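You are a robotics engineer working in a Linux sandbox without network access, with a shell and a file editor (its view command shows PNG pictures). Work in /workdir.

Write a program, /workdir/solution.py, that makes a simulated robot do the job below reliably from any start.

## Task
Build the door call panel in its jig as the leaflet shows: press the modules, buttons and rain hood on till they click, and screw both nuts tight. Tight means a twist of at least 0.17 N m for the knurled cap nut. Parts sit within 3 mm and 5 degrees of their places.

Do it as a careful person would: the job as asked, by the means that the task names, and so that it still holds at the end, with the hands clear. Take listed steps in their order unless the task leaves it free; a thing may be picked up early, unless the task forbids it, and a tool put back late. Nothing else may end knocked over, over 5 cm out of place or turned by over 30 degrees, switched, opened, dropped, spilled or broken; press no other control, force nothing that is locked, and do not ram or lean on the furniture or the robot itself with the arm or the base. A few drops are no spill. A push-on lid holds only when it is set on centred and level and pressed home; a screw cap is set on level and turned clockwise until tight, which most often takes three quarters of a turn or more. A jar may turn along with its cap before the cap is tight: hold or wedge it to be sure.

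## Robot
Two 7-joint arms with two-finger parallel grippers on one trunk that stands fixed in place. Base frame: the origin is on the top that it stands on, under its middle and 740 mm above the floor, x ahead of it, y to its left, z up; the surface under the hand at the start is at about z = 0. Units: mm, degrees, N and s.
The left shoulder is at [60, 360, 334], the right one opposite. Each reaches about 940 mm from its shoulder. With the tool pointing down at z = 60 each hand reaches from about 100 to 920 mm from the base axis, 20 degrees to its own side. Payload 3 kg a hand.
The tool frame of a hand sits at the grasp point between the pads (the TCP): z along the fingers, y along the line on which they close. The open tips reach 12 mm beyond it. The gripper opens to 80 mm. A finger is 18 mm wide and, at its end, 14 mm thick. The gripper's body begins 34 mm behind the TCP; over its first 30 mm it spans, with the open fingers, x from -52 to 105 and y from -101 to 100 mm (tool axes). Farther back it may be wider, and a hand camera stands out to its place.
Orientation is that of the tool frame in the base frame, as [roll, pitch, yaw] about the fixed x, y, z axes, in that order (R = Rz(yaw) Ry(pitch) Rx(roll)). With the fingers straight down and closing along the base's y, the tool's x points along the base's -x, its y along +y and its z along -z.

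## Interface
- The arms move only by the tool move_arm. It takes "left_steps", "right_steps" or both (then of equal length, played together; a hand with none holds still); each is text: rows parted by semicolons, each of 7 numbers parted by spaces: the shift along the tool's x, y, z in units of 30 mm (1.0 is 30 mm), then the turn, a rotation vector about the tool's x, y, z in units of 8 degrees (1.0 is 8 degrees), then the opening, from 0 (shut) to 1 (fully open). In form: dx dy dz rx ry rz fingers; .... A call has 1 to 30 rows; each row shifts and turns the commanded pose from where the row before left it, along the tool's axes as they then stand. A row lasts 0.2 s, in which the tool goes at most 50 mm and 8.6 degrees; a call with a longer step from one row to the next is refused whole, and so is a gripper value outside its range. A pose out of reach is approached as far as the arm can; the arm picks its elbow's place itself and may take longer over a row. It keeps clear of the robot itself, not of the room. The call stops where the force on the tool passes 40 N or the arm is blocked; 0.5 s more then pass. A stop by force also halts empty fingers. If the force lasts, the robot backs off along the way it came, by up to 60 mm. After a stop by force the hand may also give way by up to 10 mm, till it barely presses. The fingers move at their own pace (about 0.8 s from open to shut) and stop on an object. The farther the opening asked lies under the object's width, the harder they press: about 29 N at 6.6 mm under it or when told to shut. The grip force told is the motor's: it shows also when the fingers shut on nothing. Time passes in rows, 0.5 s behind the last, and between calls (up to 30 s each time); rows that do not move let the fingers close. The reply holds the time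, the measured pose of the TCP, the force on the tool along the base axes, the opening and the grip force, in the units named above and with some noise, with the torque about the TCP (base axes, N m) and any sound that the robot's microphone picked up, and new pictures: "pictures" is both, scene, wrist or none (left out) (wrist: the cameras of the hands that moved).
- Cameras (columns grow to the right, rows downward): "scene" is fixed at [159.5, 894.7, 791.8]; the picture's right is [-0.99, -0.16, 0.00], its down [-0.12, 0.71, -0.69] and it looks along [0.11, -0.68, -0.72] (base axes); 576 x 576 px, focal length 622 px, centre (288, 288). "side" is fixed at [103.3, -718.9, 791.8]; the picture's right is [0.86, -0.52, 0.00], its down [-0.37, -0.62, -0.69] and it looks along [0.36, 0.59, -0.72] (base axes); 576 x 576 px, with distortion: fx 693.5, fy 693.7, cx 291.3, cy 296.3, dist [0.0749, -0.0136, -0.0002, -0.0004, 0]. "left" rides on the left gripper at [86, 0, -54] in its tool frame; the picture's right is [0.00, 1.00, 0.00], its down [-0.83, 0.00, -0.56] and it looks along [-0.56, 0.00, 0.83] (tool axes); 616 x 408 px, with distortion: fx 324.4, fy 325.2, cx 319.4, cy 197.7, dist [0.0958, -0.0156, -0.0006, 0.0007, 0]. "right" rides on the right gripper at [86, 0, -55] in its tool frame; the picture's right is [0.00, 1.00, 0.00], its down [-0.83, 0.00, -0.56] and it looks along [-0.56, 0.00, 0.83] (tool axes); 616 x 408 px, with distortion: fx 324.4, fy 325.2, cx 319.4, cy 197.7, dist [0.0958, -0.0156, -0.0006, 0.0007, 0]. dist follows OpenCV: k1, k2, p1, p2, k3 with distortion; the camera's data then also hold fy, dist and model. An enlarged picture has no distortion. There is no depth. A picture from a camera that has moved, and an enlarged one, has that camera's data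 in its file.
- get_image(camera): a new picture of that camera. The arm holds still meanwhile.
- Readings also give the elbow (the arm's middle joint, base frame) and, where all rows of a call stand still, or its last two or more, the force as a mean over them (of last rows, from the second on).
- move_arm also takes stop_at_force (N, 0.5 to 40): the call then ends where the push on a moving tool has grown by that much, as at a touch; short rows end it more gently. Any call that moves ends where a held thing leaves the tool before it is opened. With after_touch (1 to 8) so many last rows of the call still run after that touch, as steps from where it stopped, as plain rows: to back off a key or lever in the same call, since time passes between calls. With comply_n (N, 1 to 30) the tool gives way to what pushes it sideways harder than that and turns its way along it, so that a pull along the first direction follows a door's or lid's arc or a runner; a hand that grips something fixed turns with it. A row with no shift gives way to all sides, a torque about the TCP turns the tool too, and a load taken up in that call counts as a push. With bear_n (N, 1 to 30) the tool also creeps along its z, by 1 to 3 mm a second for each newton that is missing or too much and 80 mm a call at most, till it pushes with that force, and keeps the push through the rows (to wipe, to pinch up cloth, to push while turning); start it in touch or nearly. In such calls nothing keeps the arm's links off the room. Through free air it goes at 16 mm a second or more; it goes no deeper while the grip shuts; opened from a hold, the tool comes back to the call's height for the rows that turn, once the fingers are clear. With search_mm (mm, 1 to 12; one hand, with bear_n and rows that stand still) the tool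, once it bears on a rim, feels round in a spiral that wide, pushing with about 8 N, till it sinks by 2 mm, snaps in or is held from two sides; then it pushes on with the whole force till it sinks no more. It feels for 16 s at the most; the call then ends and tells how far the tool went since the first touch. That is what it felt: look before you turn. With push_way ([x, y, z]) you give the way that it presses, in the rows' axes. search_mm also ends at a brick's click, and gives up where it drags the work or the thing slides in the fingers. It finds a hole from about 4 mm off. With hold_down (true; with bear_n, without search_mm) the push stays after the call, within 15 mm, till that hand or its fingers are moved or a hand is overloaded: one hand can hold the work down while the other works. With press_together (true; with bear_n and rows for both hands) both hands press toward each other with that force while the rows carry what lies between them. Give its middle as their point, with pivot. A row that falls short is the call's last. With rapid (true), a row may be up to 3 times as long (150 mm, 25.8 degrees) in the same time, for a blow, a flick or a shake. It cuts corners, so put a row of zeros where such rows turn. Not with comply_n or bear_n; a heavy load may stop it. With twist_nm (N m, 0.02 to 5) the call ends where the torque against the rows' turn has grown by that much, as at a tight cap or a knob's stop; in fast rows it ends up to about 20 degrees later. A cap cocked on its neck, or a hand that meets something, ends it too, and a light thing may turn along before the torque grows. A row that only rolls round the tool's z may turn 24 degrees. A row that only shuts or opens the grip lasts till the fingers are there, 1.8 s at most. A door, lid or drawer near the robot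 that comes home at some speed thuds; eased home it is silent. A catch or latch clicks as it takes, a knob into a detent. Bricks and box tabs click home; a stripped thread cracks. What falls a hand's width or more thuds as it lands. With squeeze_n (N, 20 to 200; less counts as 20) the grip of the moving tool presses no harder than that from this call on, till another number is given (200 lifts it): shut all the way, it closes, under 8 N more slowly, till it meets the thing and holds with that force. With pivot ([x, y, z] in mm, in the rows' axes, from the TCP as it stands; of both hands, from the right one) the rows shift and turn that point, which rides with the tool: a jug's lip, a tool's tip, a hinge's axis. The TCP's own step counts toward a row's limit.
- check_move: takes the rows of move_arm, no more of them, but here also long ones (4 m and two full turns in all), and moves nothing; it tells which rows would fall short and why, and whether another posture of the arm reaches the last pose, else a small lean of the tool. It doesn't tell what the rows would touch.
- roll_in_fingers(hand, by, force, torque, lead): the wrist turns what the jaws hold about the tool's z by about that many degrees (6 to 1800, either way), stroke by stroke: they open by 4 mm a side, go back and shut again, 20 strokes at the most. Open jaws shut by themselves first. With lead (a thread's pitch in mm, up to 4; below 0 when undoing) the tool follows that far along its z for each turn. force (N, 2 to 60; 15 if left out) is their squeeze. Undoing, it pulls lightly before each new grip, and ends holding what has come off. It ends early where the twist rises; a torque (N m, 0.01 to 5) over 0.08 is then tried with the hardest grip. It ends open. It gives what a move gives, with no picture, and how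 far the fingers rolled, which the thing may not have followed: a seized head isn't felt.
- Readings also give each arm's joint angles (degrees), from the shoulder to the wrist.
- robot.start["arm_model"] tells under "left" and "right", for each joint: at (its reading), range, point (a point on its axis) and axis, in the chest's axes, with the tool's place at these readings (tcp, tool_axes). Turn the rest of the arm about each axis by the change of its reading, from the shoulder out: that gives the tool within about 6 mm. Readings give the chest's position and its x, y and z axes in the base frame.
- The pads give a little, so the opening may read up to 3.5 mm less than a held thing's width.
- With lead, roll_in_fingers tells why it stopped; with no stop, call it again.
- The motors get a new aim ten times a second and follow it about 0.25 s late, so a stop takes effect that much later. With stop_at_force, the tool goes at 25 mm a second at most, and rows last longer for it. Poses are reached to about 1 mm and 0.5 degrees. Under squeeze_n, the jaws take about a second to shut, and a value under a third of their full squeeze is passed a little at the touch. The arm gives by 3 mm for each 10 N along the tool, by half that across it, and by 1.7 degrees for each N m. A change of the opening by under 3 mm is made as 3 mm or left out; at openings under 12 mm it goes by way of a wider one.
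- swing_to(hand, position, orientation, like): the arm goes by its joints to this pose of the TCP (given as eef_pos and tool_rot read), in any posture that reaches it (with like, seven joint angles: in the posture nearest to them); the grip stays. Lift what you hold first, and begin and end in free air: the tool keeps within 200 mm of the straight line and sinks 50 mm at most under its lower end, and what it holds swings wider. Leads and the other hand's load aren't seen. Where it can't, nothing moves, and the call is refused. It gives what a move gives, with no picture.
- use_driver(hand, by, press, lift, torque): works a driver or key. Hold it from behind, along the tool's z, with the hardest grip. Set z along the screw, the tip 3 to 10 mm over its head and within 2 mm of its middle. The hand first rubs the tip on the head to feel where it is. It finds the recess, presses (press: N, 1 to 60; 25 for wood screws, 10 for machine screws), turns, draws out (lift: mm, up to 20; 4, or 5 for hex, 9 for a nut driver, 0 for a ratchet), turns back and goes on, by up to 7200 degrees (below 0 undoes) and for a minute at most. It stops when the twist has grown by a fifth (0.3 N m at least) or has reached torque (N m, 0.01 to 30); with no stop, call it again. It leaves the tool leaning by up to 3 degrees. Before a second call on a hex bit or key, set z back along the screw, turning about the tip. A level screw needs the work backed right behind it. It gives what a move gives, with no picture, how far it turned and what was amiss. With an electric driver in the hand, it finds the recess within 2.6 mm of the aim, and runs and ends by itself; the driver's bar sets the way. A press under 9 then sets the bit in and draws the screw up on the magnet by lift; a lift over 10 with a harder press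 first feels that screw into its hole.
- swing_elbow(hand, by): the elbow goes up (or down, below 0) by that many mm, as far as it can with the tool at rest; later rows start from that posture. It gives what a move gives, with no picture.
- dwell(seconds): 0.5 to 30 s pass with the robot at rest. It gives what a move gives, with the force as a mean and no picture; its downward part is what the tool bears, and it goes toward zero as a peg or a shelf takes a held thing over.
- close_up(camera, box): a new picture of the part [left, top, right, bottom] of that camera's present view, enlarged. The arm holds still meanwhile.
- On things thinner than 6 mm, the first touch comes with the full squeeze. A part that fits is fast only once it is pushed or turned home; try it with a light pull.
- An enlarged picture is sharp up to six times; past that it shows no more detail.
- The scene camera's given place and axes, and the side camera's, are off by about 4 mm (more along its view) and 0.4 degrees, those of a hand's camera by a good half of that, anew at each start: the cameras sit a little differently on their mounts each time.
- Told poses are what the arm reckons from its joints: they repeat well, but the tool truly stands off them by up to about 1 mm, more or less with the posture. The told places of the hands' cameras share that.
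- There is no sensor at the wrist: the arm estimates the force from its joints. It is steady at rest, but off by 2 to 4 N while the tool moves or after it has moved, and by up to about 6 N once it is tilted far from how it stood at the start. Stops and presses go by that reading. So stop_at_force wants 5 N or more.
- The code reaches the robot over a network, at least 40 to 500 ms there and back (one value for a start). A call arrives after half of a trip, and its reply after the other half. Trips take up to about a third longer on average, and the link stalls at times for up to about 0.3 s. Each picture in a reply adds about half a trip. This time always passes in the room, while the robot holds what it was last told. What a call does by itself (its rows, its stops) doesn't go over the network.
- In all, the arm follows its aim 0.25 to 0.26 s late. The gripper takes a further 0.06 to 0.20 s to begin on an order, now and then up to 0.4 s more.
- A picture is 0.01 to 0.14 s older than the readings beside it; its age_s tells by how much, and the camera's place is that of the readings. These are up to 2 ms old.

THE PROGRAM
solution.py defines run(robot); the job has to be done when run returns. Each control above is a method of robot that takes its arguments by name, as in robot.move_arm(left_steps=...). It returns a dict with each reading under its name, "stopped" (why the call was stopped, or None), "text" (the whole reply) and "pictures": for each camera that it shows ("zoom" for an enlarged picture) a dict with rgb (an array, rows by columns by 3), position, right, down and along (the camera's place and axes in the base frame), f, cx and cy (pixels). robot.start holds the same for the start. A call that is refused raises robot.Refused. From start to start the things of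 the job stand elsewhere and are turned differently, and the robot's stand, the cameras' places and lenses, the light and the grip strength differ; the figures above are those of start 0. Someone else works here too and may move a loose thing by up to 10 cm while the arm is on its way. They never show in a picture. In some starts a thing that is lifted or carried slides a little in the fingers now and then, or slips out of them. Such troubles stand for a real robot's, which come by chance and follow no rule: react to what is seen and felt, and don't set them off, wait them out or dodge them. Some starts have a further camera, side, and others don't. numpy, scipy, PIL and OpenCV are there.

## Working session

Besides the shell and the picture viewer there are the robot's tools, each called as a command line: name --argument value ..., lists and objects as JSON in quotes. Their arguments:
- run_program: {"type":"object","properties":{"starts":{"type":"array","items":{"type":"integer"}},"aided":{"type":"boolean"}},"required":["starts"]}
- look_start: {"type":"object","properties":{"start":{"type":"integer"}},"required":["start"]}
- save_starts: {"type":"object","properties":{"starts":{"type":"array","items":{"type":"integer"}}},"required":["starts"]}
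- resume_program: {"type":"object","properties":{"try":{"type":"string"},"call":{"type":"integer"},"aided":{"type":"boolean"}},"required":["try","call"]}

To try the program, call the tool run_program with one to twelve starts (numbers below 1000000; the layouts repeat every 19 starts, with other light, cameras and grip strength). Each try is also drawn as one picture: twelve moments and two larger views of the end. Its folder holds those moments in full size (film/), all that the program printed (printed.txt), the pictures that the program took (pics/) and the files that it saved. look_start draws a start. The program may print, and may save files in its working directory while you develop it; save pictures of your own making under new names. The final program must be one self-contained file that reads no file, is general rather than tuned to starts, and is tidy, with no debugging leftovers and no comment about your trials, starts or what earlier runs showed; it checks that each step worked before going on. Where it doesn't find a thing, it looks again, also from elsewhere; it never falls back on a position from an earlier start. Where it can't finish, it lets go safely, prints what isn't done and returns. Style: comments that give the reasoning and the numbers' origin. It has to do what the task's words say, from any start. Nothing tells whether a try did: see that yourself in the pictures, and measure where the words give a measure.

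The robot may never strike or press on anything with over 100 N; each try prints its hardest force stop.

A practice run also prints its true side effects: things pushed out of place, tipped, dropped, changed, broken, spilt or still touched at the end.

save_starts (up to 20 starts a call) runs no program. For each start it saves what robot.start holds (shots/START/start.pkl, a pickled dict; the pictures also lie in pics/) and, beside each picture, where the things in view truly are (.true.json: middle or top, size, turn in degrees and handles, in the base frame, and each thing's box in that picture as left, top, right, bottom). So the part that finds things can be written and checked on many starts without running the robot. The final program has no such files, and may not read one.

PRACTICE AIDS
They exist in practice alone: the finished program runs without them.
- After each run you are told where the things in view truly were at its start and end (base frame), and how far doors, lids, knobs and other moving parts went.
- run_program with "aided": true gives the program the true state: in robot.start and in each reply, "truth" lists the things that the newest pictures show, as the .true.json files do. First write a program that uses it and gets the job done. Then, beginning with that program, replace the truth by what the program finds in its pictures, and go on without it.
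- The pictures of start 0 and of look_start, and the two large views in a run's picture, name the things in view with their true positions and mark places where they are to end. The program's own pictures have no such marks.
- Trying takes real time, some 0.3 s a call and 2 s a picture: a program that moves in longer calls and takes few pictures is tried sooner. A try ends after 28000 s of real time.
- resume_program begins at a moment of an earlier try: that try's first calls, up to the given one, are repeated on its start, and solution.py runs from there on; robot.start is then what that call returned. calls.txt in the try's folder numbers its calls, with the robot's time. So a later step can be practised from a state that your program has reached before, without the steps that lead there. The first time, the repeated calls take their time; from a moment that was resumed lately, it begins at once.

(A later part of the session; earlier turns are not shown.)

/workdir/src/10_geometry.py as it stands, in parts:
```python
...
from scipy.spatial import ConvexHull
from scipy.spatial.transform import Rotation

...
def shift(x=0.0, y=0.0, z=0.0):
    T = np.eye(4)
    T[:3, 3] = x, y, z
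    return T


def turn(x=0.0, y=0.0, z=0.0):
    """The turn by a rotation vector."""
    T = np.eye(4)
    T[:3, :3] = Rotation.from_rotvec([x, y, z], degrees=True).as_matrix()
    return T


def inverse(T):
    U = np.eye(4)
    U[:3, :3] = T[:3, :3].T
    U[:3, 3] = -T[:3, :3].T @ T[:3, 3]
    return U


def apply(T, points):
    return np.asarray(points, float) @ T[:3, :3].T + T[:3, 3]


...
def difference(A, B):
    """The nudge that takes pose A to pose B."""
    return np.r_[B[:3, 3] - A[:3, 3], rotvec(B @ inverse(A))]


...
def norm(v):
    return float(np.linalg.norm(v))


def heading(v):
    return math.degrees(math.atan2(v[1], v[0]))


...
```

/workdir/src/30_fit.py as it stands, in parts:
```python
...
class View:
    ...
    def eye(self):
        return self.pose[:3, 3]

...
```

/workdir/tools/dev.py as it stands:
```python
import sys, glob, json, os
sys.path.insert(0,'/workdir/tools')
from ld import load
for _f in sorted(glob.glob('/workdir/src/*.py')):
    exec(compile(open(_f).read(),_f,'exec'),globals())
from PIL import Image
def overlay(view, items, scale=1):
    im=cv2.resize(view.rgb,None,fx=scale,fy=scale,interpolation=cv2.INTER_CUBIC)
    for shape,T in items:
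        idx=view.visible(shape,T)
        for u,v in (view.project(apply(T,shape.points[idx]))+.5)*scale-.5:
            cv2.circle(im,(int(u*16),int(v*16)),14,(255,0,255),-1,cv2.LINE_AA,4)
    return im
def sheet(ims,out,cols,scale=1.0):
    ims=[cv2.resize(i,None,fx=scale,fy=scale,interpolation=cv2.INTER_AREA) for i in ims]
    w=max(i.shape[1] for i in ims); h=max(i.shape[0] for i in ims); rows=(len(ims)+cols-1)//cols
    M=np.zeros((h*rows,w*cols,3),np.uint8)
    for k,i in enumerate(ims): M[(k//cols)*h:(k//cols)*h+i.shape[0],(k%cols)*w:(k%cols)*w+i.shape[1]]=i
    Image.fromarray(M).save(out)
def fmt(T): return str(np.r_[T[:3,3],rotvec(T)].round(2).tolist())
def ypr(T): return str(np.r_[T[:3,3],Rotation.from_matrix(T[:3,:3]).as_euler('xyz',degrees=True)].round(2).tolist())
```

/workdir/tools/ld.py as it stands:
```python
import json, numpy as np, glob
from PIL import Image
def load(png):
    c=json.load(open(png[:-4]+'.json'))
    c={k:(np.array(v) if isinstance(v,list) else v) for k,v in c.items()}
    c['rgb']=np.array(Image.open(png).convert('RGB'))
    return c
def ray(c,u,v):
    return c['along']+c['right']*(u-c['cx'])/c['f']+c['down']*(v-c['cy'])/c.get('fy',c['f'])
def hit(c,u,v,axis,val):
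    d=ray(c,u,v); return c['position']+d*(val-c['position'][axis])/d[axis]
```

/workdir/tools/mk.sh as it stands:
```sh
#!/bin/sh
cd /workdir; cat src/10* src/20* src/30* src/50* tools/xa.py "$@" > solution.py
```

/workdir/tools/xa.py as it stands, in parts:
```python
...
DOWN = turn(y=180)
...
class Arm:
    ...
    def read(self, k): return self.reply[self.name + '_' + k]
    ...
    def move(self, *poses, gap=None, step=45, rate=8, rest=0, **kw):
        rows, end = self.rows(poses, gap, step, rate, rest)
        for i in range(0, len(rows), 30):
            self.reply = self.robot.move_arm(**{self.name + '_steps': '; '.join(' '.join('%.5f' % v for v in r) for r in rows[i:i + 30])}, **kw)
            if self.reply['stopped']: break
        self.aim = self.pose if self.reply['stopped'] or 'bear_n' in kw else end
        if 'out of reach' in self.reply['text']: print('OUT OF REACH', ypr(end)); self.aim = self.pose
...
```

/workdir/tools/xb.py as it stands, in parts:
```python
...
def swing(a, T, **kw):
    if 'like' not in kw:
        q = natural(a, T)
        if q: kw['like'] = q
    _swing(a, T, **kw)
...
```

View /workdir/view/a.png

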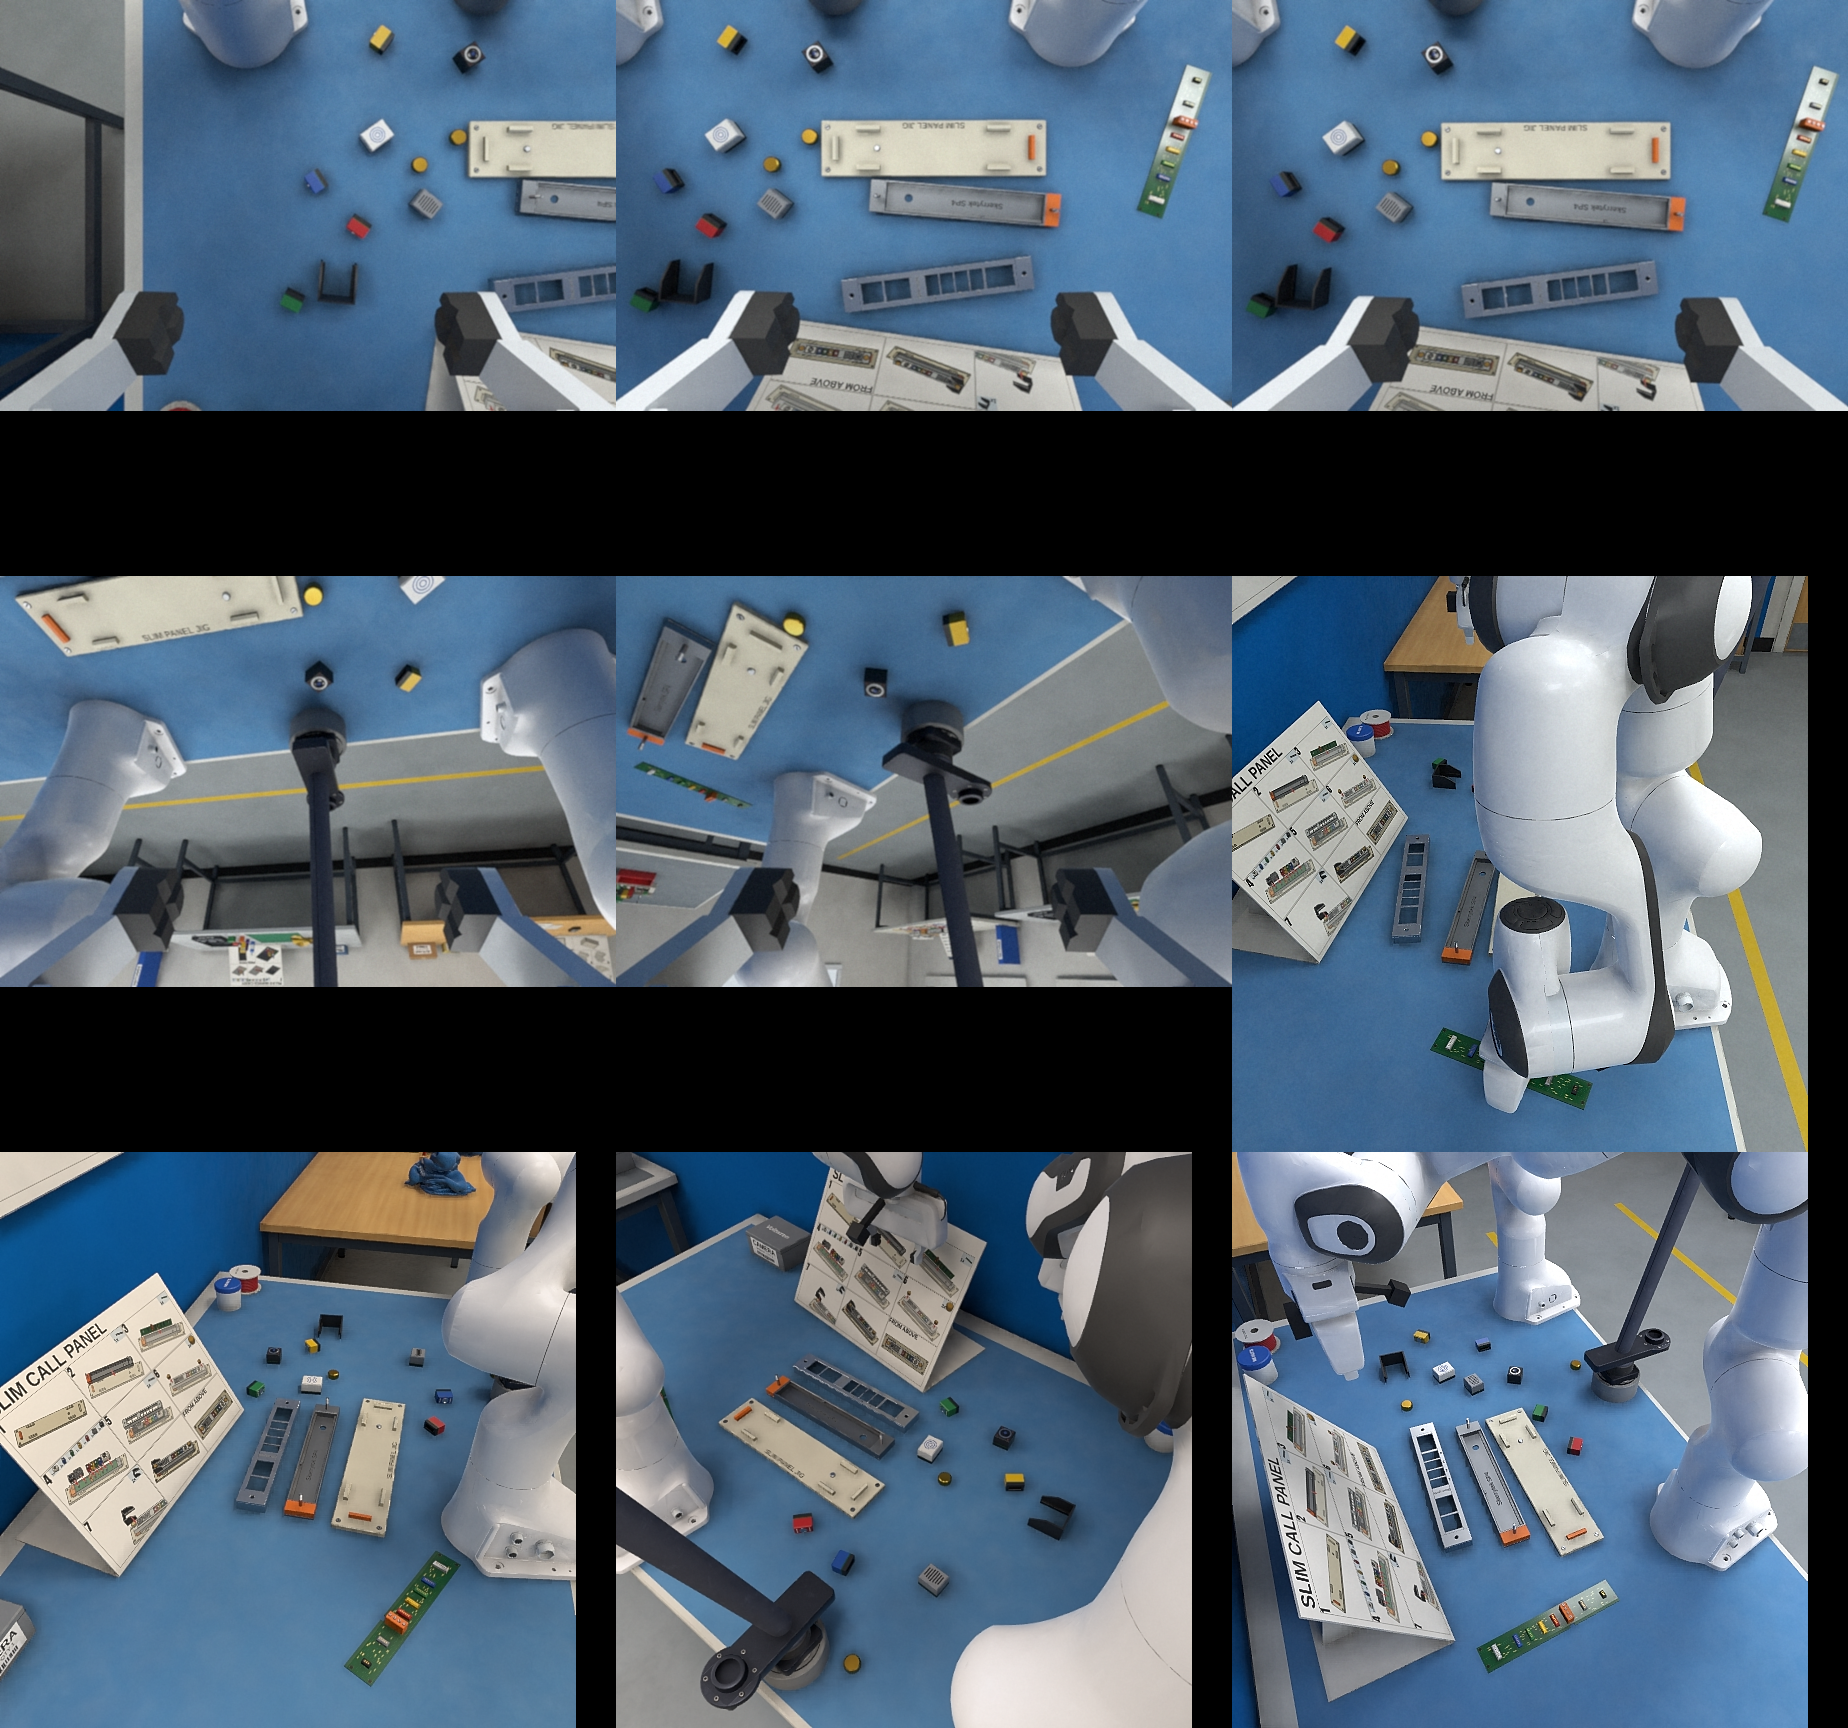

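```bash
cd /workdir; cat > tools/p3.py <<'EOF'
def run(robot):
    L, R = Arm(robot, 'left'), Arm(robot, 'right')
    def reset(a):
        t = a.reply['time']; q = a.read('joint angles'); e = a.read('elbow')
        a.reply = robot.swing_elbow(hand=a.name, by=300)
        print('   ', q, e[2], '->', a.read('joint angles'), a.read('elbow')[2], 'dt %.1f' % (a.reply['time'] - t), difference(a.aim, a.pose), [l[:150] for l in a.reply['text'].split('\n') if not l.startswith(('left_', 'right_', 'chest', 'time', 'stops so')) and 'joints allow' not in l])
        a.aim = a.pose
    def arc(a, az, r, z, n):
        s = 1 if a.name == 'left' else -1
        p = a.aim[:3, 3] - [60, 360 * s, 0]; a0, r0, z0 = heading(p), math.hypot(*p[:2]), p[2]; R0 = a.aim.copy(); R0[:3, 3] = 0
        for t in np.linspace(0, 1, n + 1)[1:]:
            a.move(shift(60, 360 * s, 0) @ turn(z=a0 + (az - a0) * t) @ shift(r0 + (r - r0) * t, 0, z0 + (z - z0) * t) @ turn(z=-a0) @ R0); reset(a)
    L.move(shift(-80, 0, 430 - L.aim[2, 3]) @ L.aim)
    arc(L, 135, 380, 450, 5)
    R.reply = L.reply
    for p, lean in [((400, -100, 300), 0), ((330, 120, 150), 0), ((255, 380, 100), 0), ((300, 100, 100), 30), ((300, -100, 100), 0), ((500, -400, 100), 0), ((450, -150, 100), -40), ((150, -50, 120), 20), ((600, -200, 100), 0), ((300, -300, 120), 40), ((400, -100, 300), 0)]:
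        R.move(shift(*p) @ turn(y=lean) @ turn(z=100) @ DOWN); print(p, lean); reset(R)
    for p in [(400, -350, 150), (330, -50, 150), (500, -400, 150)]:
        R.move(shift(*p) @ turn(z=100) @ DOWN); q = R.read('joint angles'); t = R.reply['time']; T = R.aim
        R.swing(T); print('swing', q, R.read('joint angles'), R.reply['time'] - t, difference(T, R.pose))
EOF
tools/mk.sh tools/xb.py tools/p3.py
```

```text
(no output)
```

run_program --starts '[4]' --aided true

```text
start 4: the program ran to its end; ended at 70 s after 39 calls; force stops 0; side effects: none; picture: runs/021_start4/film.png
truly, at the start (base frame, mm): panel backplate middle [356.0, 270.0, 21.0], turned -88.0 degrees; long bus board middle [169.0, 540.0, 9.0], turned -116.0 degrees; panel fascia middle [435.0, 274.0, 10.0], turned -88.0 degrees; camera module middle [513.0, -26.0, 13.0], turned 7.0 degrees; speaker module middle [205.0, -93.0, 13.0], turned -92.0 degrees; red flat button middle [155.0, 136.0, 9.0], turned -134.0 degrees; yellow flat button middle [440.0, -92.0, 9.0], turned 39.0 degrees; green flat button middle [517.0, 101.0, 9.0], turned 161.0 degrees; blue flat button middle [142.0, 36.0, 9.0], turned 104.0 degrees; reader module middle [407.0, 65.0, 13.0], turned -173.0 degrees; knurled cap nut middle [38.0, -77.0, 7.0], turned 85.0 degrees; knurled cap nut middle [373.0, 8.0, 7.0], turned 46.0 degrees; rain hood middle [415.0, -176.0, 17.0], turned 96.0 degrees; leaflet middle [643.0, 365.0, 133.0], turned -97.0 degrees; sealed screw tub middle [696.0, -250.0, 32.0], turned -86.0 degrees; wire reel middle [686.0, -360.0, 24.0], turned -83.0 degrees
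truly, at the end (base frame, mm): panel backplate middle [356.0, 270.0, 21.0], turned -88.0 degrees; long bus board middle [169.0, 540.0, 9.0], turned -116.0 degrees; panel fascia middle [435.0, 274.0, 10.0], turned -88.0 degrees; camera module middle [513.0, -26.0, 13.0], turned 7.0 degrees; speaker module middle [205.0, -93.0, 13.0], turned -92.0 degrees; red flat button middle [155.0, 136.0, 9.0], turned -134.0 degrees; yellow flat button middle [440.0, -92.0, 9.0], turned 39.0 degrees; green flat button middle [517.0, 101.0, 9.0], turned 161.0 degrees; blue flat button middle [142.0, 36.0, 9.0], turned 104.0 degrees; reader module middle [407.0, 65.0, 13.0], turned -173.0 degrees; knurled cap nut middle [38.0, -77.0, 7.0], turned 85.0 degrees; knurled cap nut middle [373.0, 8.0, 7.0], turned 46.0 degrees; rain hood middle [415.0, -176.0, 17.0], turned 96.0 degrees; wire reel middle [686.0, -360.0, 24.0], turned -83.0 degrees; sealed screw tub middle [696.0, -250.0, 32.0], turned -86.0 degrees
43.7, 56.8, 121.0, -14.6, 52.0, -35.1] 531.0 -> [45.1, 25.7, 10.8, 120.2, 24.4, 54.8, -62.2] 583.9 dt 2.0 [ 0.6   0.1   1.    0.12 -0.    0.02] ['right hand out of reach, approached as far as the arm can: row 1']
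(300, -100, 100) 0
    [43.6, -1.1, 3.6, 164.4, -0.3, 16.7, -52.7] 652.0 -> [43.6, -1.0, 3.6, 164.2, -0.4, 17.2, -52.6] 650.9 dt 1.0 [ 0.5  -0.3   0.5  -0.31  0.05  0.1 ] ['right hand out of reach, approached as far as the arm can: row 1']
(500, -400, 100) 0
    [19.1, 10.3, -22.5, 148.3, 10.9, 22.4, -113.0] 631.0 -> [19.3, 10.3, -22.6, 148.5, 10.5, 22.1, -112.6] 631.0 dt 1.0 [-0.4   0.4   0.4   0.03 -0.2  -0.2 ] ['right hand out of reach, approached as far as the arm can: row 1']
(450, -150, 100) -40
    [82.3, 28.0, -36.5, 160.5, 27.4, -32.4, -74.1] 582.1 -> [82.1, 28.1, -36.3, 160.6, 27.4, -32.8, -74.0] 580.9 dt 1.0 [-0.9 -0.5 -0.1  0.2  0.1  0.1] ['right hand out of reach, approached as far as the arm can: row 1']
OUT OF REACH [150.0, -50.0, 120.0, 160.28, 3.4, -80.59]
(150, -50, 120) 20
    [163.7, 68.5, -90.2, 159.7, 82.5, 75.1, -94.8] 449.9 -> [163.7, 64.8, -90.4, 159.8, 80.8, 71.7, -94.4] 469.0 dt 1.1 [ 0.3  -0.3  -0.1  -0.02  0.1   0.  ] ['right hand out of reach, approached as far as the arm can: row 1']
OUT OF REACH [600.0, -200.0, 100.0, 180.0, 0.0, -80.0]
(600, -200, 100) 0
    [149.7, 62.0, -88.5, 156.5, 79.0, 68.3, -103.9] 481.1 -> [158.4, 12.6, -102.8, 161.8, 34.7, 28.2, -76.9] 646.2 dt 2.1 [-0.3  -0.1   0.2  -0.28 -0.15 -0.  ] ['right hand out of reach, approached as far as the arm can: row 1']
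(300, -300, 120) 40
    [115.8, 2.6, -105.5, 156.6, 10.0, 64.2, -98.0] 651.0 -> [115.8, 2.6, -105.4, 156.6, 9.7, 64.2, -97.8] 651.0 dt 1.0 [ 0.4  -0.4  -0.9   0.1  -0.06 -0.2 ] ['right hand out of reach, approached as far as the arm can: row 1']
(400, -100, 300) 0
    [148.2, 42.8, -117.0, 140.5, 40.5, 68.5, -94.3] 591.1 -> [160.8, 31.2, -126.6, 142.0, 28.5, 61.3, -84.9] 630.0 dt 1.2 [-0.7   1.    0.3   0.06  0.21  0.1 ] ['right hand out of reach, approached as far as the arm can: row 1']
swing [132.0, 22.8, -121.5, 164.9, 37.4, 33.0, -124.4] [2.9, -14.1, -1.4, 166.7, -0.8, 27.6, -98.0] 4.899999999999999 [-0.2  -0.4   0.2  -0.03  0.2   0.1 ]
swing [23.9, -3.3, 25.6, 154.0, 2.9, 29.3, -53.2] [36.4, -3.1, 12.7, 154.1, 1.7, 29.0, -52.6] 1.6999999999999886 [ 0.3  -0.2   0.3   0.06  0.21  0.2 ]
swing [11.3, 1.5, -16.5, 148.3, 1.1, 30.5, -106.3] [11.4, 1.4, -16.5, 148.5, 0.7, 30.3, -105.9] 1.4000000000000057 [-0.4  -0.3  -0.1  -0.04  0.2   0.2 ]
```

```bash
cd /workdir; cut -c1-330 runs/021_start4/printed.txt
```

```text
    [-8.4, -23.5, -8.8, 127.7, -3.6, 75.5, 13.3] 656.1 -> [-8.4, -23.5, -8.8, 127.6, -3.6, 75.6, 13.3] 656.1 dt 1.0 [-0.46  0.2  -0.   -0.09 -0.05 -0.05] ['left hand out of reach, approached as far as the arm can: row 1']
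    [-23.1, -27.4, -20.3, 128.8, -9.5, 77.3, 19.1] 650.1 -> [-23.1, -27.5, -20.3, 128.9, -9.6, 77.3, 19.0] 650.1 dt 1.0 [ 0.12 -0.28 -0.1   0.14  0.03  0.09] ['left hand out of reach, approached as far as the arm can: row 1']
    [-38.6, -33.1, -30.2, 129.7, -16.0, 80.2, 25.2] 638.1 -> [-73.4, -27.8, -2.8, 130.2, -1.1, 77.7, 11.4] 651.9 dt 1.8 [ 1.39 -0.57  0.5  -0.21 -0.19 -0.16] ['left hand out of reach, approached as far as the arm can: row 1']
    [-87.7, -31.5, -14.6, 131.5, -7.8, 79.1, 17.6] 645.0 -> [-87.6, -31.5, -14.4, 131.6, -7.9, 79.1, 17.7] 645.0 dt 1.0 [ 0.11 -0.5   1.    0.09  0.27 -0.01] ['left hand out of reach, approached as far as the arm can: row 1']
    [-102.6, -36.6, -24.7, 132.6, -14.5, 81.7, 24.4] 633.0 -> [-110.5, -34.8, -18.8, 132.8, -10.8, 80.8, 21.1] 638.0 dt 1.2 [ 0.2   0.1  -0.5   0.   -0.    0.24] ['left hand out of reach, approached as far as the arm can: row 1']
(400, -100, 300) 0
    [31.5, -18.5, 5.7, 143.3, 2.4, 55.3, -64.5] 659.9 -> [31.5, -18.4, 5.7, 143.2, 2.4, 55.3, -64.4] 660.0 dt 1.0 [-0.    0.2   0.1   0.05  0.31 -0.1 ] ['right hand out of reach, approached as far as the arm can: row 1']
(330, 120, 150) 0
    [42.8, 16.9, 17.7, 127.0, -8.5, 37.1, -33.4] 613.0 -> [42.8, 16.9, 17.7, 127.1, -8.5, 37.0, -33.4] 614.0 dt 1.0 [ 0.3  -0.2  -0.5   0.02 -0.1  -0.1 ] ['right hand out of reach, approached as far as the arm can: row 1']
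OUT OF REACH [255.0, 380.0, 100.0, 180.0, 0.0, -80.0]
(255, 380, 100) 0
    [48.9, 57.0, 36.3, 75.1, -35.3, 59.2, -9.1] 451.0 -> [49.0, 56.9, 36.2, 75.2, -35.3, 59.0, -9.1] 451.0 dt 1.0 [ 0.    0.    0.2   0.12 -0.08 -0.  ] ['right hand out of reach, approached as far as the arm can: row 1']
(300, 100, 100) 30
    [-0.1, 43.7, 56.8, 121.0, -14.6, 52.0, -35.1] 531.0 -> [45.1, 25.7, 10.8, 120.2, 24.4, 54.8, -62.2] 583.9 dt 2.0 [ 0.6   0.1   1.    0.12 -0.    0.02] ['right hand out of reach, approached as far as the arm can: row 1']
(300, -100, 100) 0
    [43.6, -1.1, 3.6, 164.4, -0.3, 16.7, -52.7] 652.0 -> [43.6, -1.0, 3.6, 164.2, -0.4, 17.2, -52.6] 650.9 dt 1.0 [ 0.5  -0.3   0.5  -0.31  0.05  0.1 ] ['right hand out of reach, approached as far as the arm can: row 1']
(500, -400, 100) 0
    [19.1, 10.3, -22.5, 148.3, 10.9, 22.4, -113.0] 631.0 -> [19.3, 10.3, -22.6, 148.5, 10.5, 22.1, -112.6] 631.0 dt 1.0 [-0.4   0.4   0.4   0.03 -0.2  -0.2 ] ['right hand out of reach, approached as far as the arm can: row 1']
(450, -150, 100) -40
    [82.3, 28.0, -36.5, 160.5, 27.4, -32.4, -74.1] 582.1 -> [82.1, 28.1, -36.3, 160.6, 27.4, -32.8, -74.0] 580.9 dt 1.0 [-0.9 -0.5 -0.1  0.2  0.1  0.1] ['right hand out of reach, approached as far as the arm can: row 1']
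OUT OF REACH [150.0, -50.0, 120.0, 160.28, 3.4, -80.59]
(150, -50, 120) 20
    [163.7, 68.5, -90.2, 159.7, 82.5, 75.1, -94.8] 449.9 -> [163.7, 64.8, -90.4, 159.8, 80.8, 71.7, -94.4] 469.0 dt 1.1 [ 0.3  -0.3  -0.1  -0.02  0.1   0.  ] ['right hand out of reach, approached as far as the arm can: row 1']
OUT OF REACH [600.0, -200.0, 100.0, 180.0, 0.0, -80.0]
(600, -200, 100) 0
    [149.7, 62.0, -88.5, 156.5, 79.0, 68.3, -103.9] 481.1 -> [158.4, 12.6, -102.8, 161.8, 34.7, 28.2, -76.9] 646.2 dt 2.1 [-0.3  -0.1   0.2  -0.28 -0.15 -0.  ] ['right hand out of reach, approached as far as the arm can: row 1']
(300, -300, 120) 40
    [115.8, 2.6, -105.5, 156.6, 10.0, 64.2, -98.0] 651.0 -> [115.8, 2.6, -105.4, 156.6, 9.7, 64.2, -97.8] 651.0 dt 1.0 [ 0.4  -0.4  -0.9   0.1  -0.06 -0.2 ] ['right hand out of reach, approached as far as the arm can: row 1']
(400, -100, 300) 0
    [148.2, 42.8, -117.0, 140.5, 40.5, 68.5, -94.3] 591.1 -> [160.8, 31.2, -126.6, 142.0, 28.5, 61.3, -84.9] 630.0 dt 1.2 [-0.7   1.    0.3   0.06  0.21  0.1 ] ['right hand out of reach, approached as far as the arm can: row 1']
swing [132.0, 22.8, -121.5, 164.9, 37.4, 33.0, -124.4] [2.9, -14.1, -1.4, 166.7, -0.8, 27.6, -98.0] 4.899999999999999 [-0.2  -0.4   0.2  -0.03  0.2   0.1 ]
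swing [23.9, -3.3, 25.6, 154.0, 2.9, 29.3, -53.2] [36.4, -3.1, 12.7, 154.1, 1.7, 29.0, -52.6] 1.6999999999999886 [ 0.3  -0.2   0.3   0.06  0.21  0.2 ]
swing [11.3, 1.5, -16.5, 148.3, 1.1, 30.5, -106.3] [11.4, 1.4, -16.5, 148.5, 0.7, 30.3, -105.9] 1.4000000000000057 [-0.4  -0.3  -0.1  -0.04  0.2   0.2 ]
```

```bash
cd /workdir; cp -r src src_old; sed -i 's#cat src/10\* src/20\* src/30\* src/50\*#cat src_old/10* src_old/20* src_old/30* src_old/50*#' tools/mk.sh
cat > src/50_chain.py <<'EOF'


# ---------------------------------------------------------------------------------------------
# The robot's kinematics and bulk. Obstacles are rows of (x, y, z, radius).
# ---------------------------------------------------------------------------------------------

DOWN = turn(y=180)      # fingers down, closing along y
TIP = 12.0              # how far the fingertips reach beyond the TCP


def spheres(points, radius):
    points = np.asarray(points, float)
    return np.concatenate([points, np.broadcast_to(radius, points.shape[:-1])[..., None]], -1)


def hand_boxes(gap):
    """The hand as boxes in the tool frame, n x 3 x (low, high); the two pads come first."""
    g = gap / 2
    finger = [(9, g + 14, -6, TIP), (10.5, g + 20, -12, -6), (11, g + 27, -34, -12)]
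    boxes = [[(-x, x), sorted((g * side, y * side)), (z0, z1)]
             for x, y, z0, z1 in finger for side in (-1, 1)]
    return np.array(boxes + [
        [(-20, 20), (-102, 102), (-60, -34)], [(-32, 32), (-102, 102), (-100, -60)],    # body
        [(-53, 0), (-16, 16), (-80, -42)], [(-50, 50), (-50, 50), (-170, -100)],    # plug, wrist
        [(0, 108), (-22, 22), (-90, -60)], [(77, 98), (-22, 22), (-60, -47)]])    # camera


def box_corners(boxes):
    return np.array([corner for box in boxes for corner in itertools.product(*box)])


def box_distance(boxes, points):
    """Distance of each point from the nearest box; 0 inside one."""
    outside = np.abs(points[..., None, :] - boxes.mean(2)) - np.ptp(boxes, axis=2) / 2
    return np.sqrt(np.square(np.maximum(outside, 0)).sum(-1).min(-1))


def sphere_gap(own, others):
    """The least gap between each set of own spheres (n x m x 4) and the others (k x 4)."""
    if not len(others):
        return np.full(len(own), np.inf)
    gaps = cdist(own[..., :3].reshape(-1, 3), others[:, :3]) - others[:, 3]
    return (gaps.min(1).reshape(own.shape[:2]) - own[..., 3]).min(1)


class Chain:
    """One arm, built from robot.start['arm_model']. All methods take many postures at once."""

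    def __init__(self, model, chest):
        self.at = np.array(model['at'])
        self.low, self.high = np.array(model['range']).T
        self.points = np.array(model['point']) + chest
        self.axes = np.array(model['axis']) / np.linalg.norm(model['axis'], axis=1)[:, None]
        self.tool = shift(*(np.array(model['tcp']) + chest))
        self.tool[:3, :3] = Rotation.from_matrix(np.array(model['tool_axes']).T).as_matrix()
        self.shoulder = self.points[0]
        self.cross = np.cross(np.eye(3), self.axes[:, None])

    def forward(self, q):
        """Tool poses, and the joints' points and axes."""
        angle = np.radians(np.atleast_2d(q) - self.at)[..., None, None]
        T = np.tile(np.eye(4), (len(angle), 1, 1))
        R, p = T[:, :3, :3], T[:, :3, 3]
        points, axes = [], []
        for i, K in enumerate(self.cross):
            points.append(R @ self.points[i] + p)
            axes.append(R @ self.axes[i])
            R = R @ (np.eye(3) + np.sin(angle[:, i]) * K + (1 - np.cos(angle[:, i])) * K @ K)
            p = points[-1] - R @ self.points[i]
        T[:, :3, :3], T[:, :3, 3] = R, p
        return T @ self.tool, np.stack(points, 1), np.stack(axes, 1)

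    def solve(self, targets, seeds):
        """Damped Newton steps from the seeds; gives the postures and which reach their target.

        The third joint keeps its value, which settles the elbow. The others stay 3 degrees off
        their ends, but for the last, which may wind freely here.
        """
        low, high = np.r_[self.low[:6] + 3, -np.inf], np.r_[self.high[:6] - 3, np.inf]
        q = np.array(seeds, float, ndmin=2)
        for _ in range(25):
            T, points, axes = self.forward(q)
            # A turn is weighed as the way it makes 250 mm out, about the hand's length.
            error = np.hstack([targets[..., :3, 3] - T[:, :3, 3], 250 * Rotation.from_matrix(
                targets[..., :3, :3] @ T[:, :3, :3].transpose(0, 2, 1)).as_rotvec()])
            miss = np.linalg.norm(error, axis=1)
            if miss.max() < 0.3:
                break
            J = np.concatenate([np.cross(axes, T[:, None, :3, 3] - points), 250 * axes], 2)
            J[:, 2] = 0
            step = J @ np.linalg.solve(J.transpose(0, 2, 1) @ J + 30 * np.eye(6), error[..., None])
            step = np.degrees(step[..., 0])
            step /= np.maximum(np.abs(step).max(1, keepdims=True) / 30, 1)
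            q = np.clip(q + step, low, high)
        return q, miss < 1.0

    def natural(self, targets):
        """Postures with the elbow on top and the wrist unflipped, and which of them exist."""
        targets = targets.reshape(-1, 4, 4)
        wrist = targets[:, :3, 3] - 210 * targets[:, :3, 2] - self.shoulder
        q = np.tile([0.0, 10, 0, 125, 0, 45, 0], (len(targets), 1))
        q[:, 0] = np.degrees(np.arctan2(wrist[:, 1], wrist[:, 0])) * self.axes[0, 2]
        T, _, axes = self.forward(q)
        rest = Rotation.from_matrix(targets[:, :3, :3] @ T[:, :3, :3].transpose(0, 2, 1)).as_quat()
        q[:, 6] = 2 * np.degrees(np.arctan2((rest[:, :3] * axes[:, 6]).sum(1), rest[:, 3]))
        q, reached = self.solve(targets, q)
        middle = (self.low[6] + self.high[6]) / 2
        q[:, 6] = (q[:, 6] - middle + 180) % 360 - 180 + middle
        return q, reached & (self.slack(q) > 2) & (np.abs(q[:, 4]) < 100)

    def slack(self, q):
        """Degrees to the nearest joint's end."""
        return np.minimum(q - self.low, self.high - q).min(-1)

    def links(self, q):
        """Spheres round the shoulder and upper arm (first 5), elbow, forearm and wrist."""
        T, points, axes = self.forward(q)
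        shoulder, upper, elbow, wrist = (points[:, i] for i in (1, 2, 3, 5))
        tcp, back = T[:, :3, 3], -T[:, :3, 2]
        # The forearm passes the wrist on one side, along the sixth axis.
        centres, radii = zip(
            (shoulder - 60 * axes[:, 1], 60), (shoulder + 60 * axes[:, 1], 60),
            *[(shoulder + t * (upper - shoulder), 62) for t in (0.25, 0.5, 0.75)],
            (elbow - 50 * axes[:, 3], 62), (elbow + 50 * axes[:, 3], 62),
            *[(elbow + t * (wrist - elbow) + side * axes[:, 5], radius)
              for t, side, radius in ((0.4, 0, 62), (0.7, 60, 42), (1, 75, 48), (1, 0, 55))],
            (tcp + 250 * back, 50), (tcp + 190 * back, 50))
        return spheres(np.stack(centres, 1), np.array(radii))
EOF
sed -i 's/^from scipy.spatial.transform import Rotation/from scipy.spatial.distance import cdist\nfrom scipy.spatial.transform import Rotation/' src/10_geometry.py
cat > tools/k2.py <<'EOF'
from dev import *
import pickle
st=pickle.load(open('/workdir/shots/13/start.pkl','rb'))
C={n:Chain(st['arm_model'][n],np.array(st['chest position'])) for n in ('left','right')}
np.set_printoptions(precision=0,suppress=True,linewidth=170)
def gaps(ql,T,qr=None):
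    q,ok=C['right'].natural(T)
    if qr is not None: q=np.array([qr])
    own=C['right'].links(q); oth=C['left'].links(ql)[0]
    col=spheres([(60,360,z) for z in range(160,340,30)],58)
    o=np.vstack([oth,col])
    G=cdist(own[0,:,:3],o[:,:3])-own[0,:,3:]-o[:,3]
    return ok,q[0],G.min().round(),np.unravel_index(G.argmin(),G.shape),(box_distance(hand_boxes(80),apply(inverse(T),o[:,:3]))-o[:,3]).min().round()
for ql,pts in (([-45.5,-28.9,.3,130,.2,79,0],[(211,260),(239,330)]),([-90,-28.9,0,130,0,79,0],[(196,260),(243,330)]),([-131,-28.8,-3.2,130,0,79,0],[(181,260),(211,330)])):
    for p in pts: print(ql[0],p,*gaps(ql,shift(*p,62)@turn(z=180)@DOWN))
print(*gaps([-73.7,-49.9,-42.6,130.9,-31.2,90.4,40.9],shift(131,202,120)@turn(z=180)@DOWN))
import time; t=time.time(); T=np.array([shift(300,-100,30)@turn(z=a)@turn(y=l)@DOWN for a in range(0,360,30) for l in (-45,-30,0,30,45)]); q,ok=C['right'].natural(T); print(time.time()-t, ok.reshape(12,5).astype(int).T)
for r in range(200,900,25):
    q,ok=C['right'].natural(np.array([shift(60+r,-360,z)@turn(y=l)@DOWN for l in (45,30,15,0,-15,-30) for z in (20,100)])); print(r,ok.astype(int),q[6])
EOF
cd tools; python3 k2.py
```

```text
-45.5 (211, 260) [ True] [  76.   38.    0.  106.    0.   36. -104.] 15.0 (np.int64(11), np.int64(0)) 55.0
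-45.5 (239, 330) [ True] [  75.   49.    0.   85.    0.   46. -105.] -13.0 (np.int64(9), np.int64(0)) 70.0
-90 (196, 260) [ True] [  78.   37.    0.  107.    0.   35. -102.] 18.0 (np.int64(11), np.int64(0)) 41.0
-90 (243, 330) [ True] [  75.   49.    0.   85.    0.   46. -105.] 11.0 (np.int64(9), np.int64(0)) 66.0
-131 (181, 260) [ True] [  79.   37.    0.  108.    0.   35. -101.] 39.0 (np.int64(11), np.int64(2)) 29.0
-131 (211, 330) [ True] [  78.   48.    0.   88.    0.   45. -102.] 11.0 (np.int64(9), np.int64(17)) 43.0
[ True] [ 83.  22.   0. 124.   0.  34. -97.] 19.0 (np.int64(11), np.int64(3)) 10.0
0.01326441764831543 [[0 0 0 0 1 1 1 1 1 1 1 1]
 [0 0 0 0 1 1 1 1 1 1 1 1]
 [1 1 1 1 1 1 1 1 1 0 1 1]
 [1 1 1 1 1 1 0 0 0 0 1 1]
 [1 1 1 1 1 1 0 0 0 0 1 1]]
200 [1 1 1 0 0 0 0 0 0 0 0 0] [ -0.   2.   0. 171.  -0. -11.  -0.]
225 [1 1 1 1 0 0 0 0 0 0 0 0] [ -0.  10.   0. 171.  -0. -12.  -0.]
250 [1 1 1 1 1 0 0 0 0 0 0 0] [ -0.  13.   0. 171.  -0. -11.  -0.]
275 [1 1 1 1 1 1 0 0 0 0 0 0] [ -0.  15.   0. 171.  -0.  -8.  -0.]
300 [1 1 1 1 1 1 1 0 0 0 0 0] [ -0.  15.   0. 170.  -0.  -5.  -0.]
325 [1 1 1 1 1 1 1 1 1 0 0 0] [ -0.  16.   0. 166.  -0.  -2.   0.]
350 [1 1 1 1 1 1 1 1 1 0 0 0] [  0.  18.   0. 162.   0.   1.  -0.]
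375 [1 1 1 1 1 1 1 1 1 1 0 0] [  0.  19.   0. 157.   0.   3.  -0.]
400 [1 1 1 1 1 1 1 1 1 1 0 0] [  0.  21.   0. 153.   0.   6.  -0.]
425 [1 1 1 1 1 1 1 1 1 1 0 1] [  0.  23.   0. 149.   0.   9.  -0.]
450 [1 1 1 1 1 1 1 1 1 1 0 1] [  0.  24.   0. 144.   0.  11.  -0.]
475 [1 1 1 1 1 1 1 1 1 1 0 1] [  0.  27.   0. 140.   0.  14.  -0.]
500 [1 1 1 1 1 1 1 1 1 1 0 1] [  0.  29.   0. 135.   0.  16.  -0.]
525 [1 1 1 1 1 1 1 1 1 1 1 1] [  0.  31.   0. 130.   0.  19.  -0.]
550 [1 1 1 1 1 1 1 1 1 1 1 1] [  0.  33.   0. 125.   0.  22.  -0.]
575 [1 1 1 1 1 1 1 1 1 1 1 1] [  0.  36.   0. 119.   0.  25.  -0.]
600 [1 1 1 1 1 1 1 1 1 1 1 1] [  0.  39.   0. 114.   0.  27.  -0.]
625 [1 1 1 1 1 1 1 1 1 1 1 1] [  0.  42.   0. 108.   0.  30.  -0.]
650 [0 0 1 1 1 1 1 1 1 1 1 1] [  0.  45.   0. 102.   0.  34.  -0.]
675 [0 0 1 1 1 1 1 1 1 1 1 1] [ 0. 48.  0. 95.  0. 37. -0.]
700 [0 0 0 0 1 1 1 1 1 1 1 1] [ 0. 52.  0. 88.  0. 41. -0.]
725 [0 0 0 0 1 1 1 1 1 1 1 1] [ 0. 56.  0. 79.  0. 45. -0.]
750 [0 0 0 0 0 1 1 1 1 1 1 1] [ 0. 61.  0. 69.  0. 49. -0.]
775 [0 0 0 0 0 0 1 1 1 1 1 1] [ 0. 68.  0. 57.  0. 55. -0.]
800 [0 0 0 0 0 0 1 1 1 1 1 1] [ 0. 84.  0. 27.  0. 69. -0.]
825 [0 0 0 0 0 0 0 0 1 1 1 1] [ 0. 77.  0. 40.  0. 64. -0.]
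850 [0 0 0 0 0 0 0 0 0 1 1 1] [ 0. 77.  0. 39.  0. 64. -0.]
875 [0 0 0 0 0 0 0 0 0 0 1 1] [ 0. 76.  0. 39.  0. 64. -0.]
```

```bash
cd /workdir/tools; cat > k3.py <<'EOF'
from dev import *
import pickle
st=pickle.load(open('/workdir/shots/13/start.pkl','rb'))
C={n:Chain(st['arm_model'][n],np.array(st['chest position'])) for n in ('left','right')}
np.set_printoptions(precision=0,suppress=True,linewidth=170)
c=C['right']
T=np.array([shift(60+r,-360,20)@turn(y=-30)@DOWN for r in (400,450,500,525)]); q,ok=c.natural(T); print(q,ok,c.forward(q)[0][:,:3,3])
T=np.array([shift(300,-100,30)@turn(z=a)@turn(y=-30)@DOWN for a in range(0,360,30)]); q,ok=c.natural(T); print(q,ok,c.forward(q)[0][:,:3,3])
EOF
python3 k3.py
```

```text
[[ -0.  33.   0. 163.  -0. -30.  -0.]
 [ -0.  34.   0. 155.  -0. -30.   0.]
 [ -0.  36.   0. 146.  -0. -30.   0.]
 [ -0.  37.   0. 142.  -0. -29.   0.]] [False False False  True] [[ 410. -360.  -18.]
 [ 485. -360.   -4.]
 [ 555. -360.   14.]
 [ 585. -360.   20.]]
[[  48.   16.    0.  154. -116.   24. -198.]
 [  59.   31.    0.  170.   19.  -30.   13.]
 [  38.   30.    0.  171.  -14.  -30.  -10.]
 [  47.   16.    0.  154.  122.   24. -163.]
 [  43.   16.    0.  154.   86.   29. -160.]
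 [  41.   18.    0.  150.   54.   35. -161.]
 [  41.   20.    0.  146.   30.   42. -166.]
 [  45.   21.    0.  143.   10.   46. -174.]
 [  49.   21.    0.  142.   -8.   46. -184.]
 [  53.   20.    0.  145.  -27.   43. -193.]
 [  54.   18.    0.  150.  -50.   36. -199.]
 [  52.   16.    0.  153.  -81.   30. -200.]] [False False False False  True  True  True  True  True  True  True  True] [[ 300. -100.   30.]
 [ 257. -144.  -11.]
 [ 255. -150.  -12.]
 [ 300. -100.   30.]
 [ 300. -100.   30.]
 [ 300. -100.   30.]
 [ 300. -100.   30.]
 [ 300. -100.   30.]
 [ 300. -100.   30.]
 [ 300. -100.   30.]
 [ 300. -100.   30.]
 [ 300. -100.   30.]]
```

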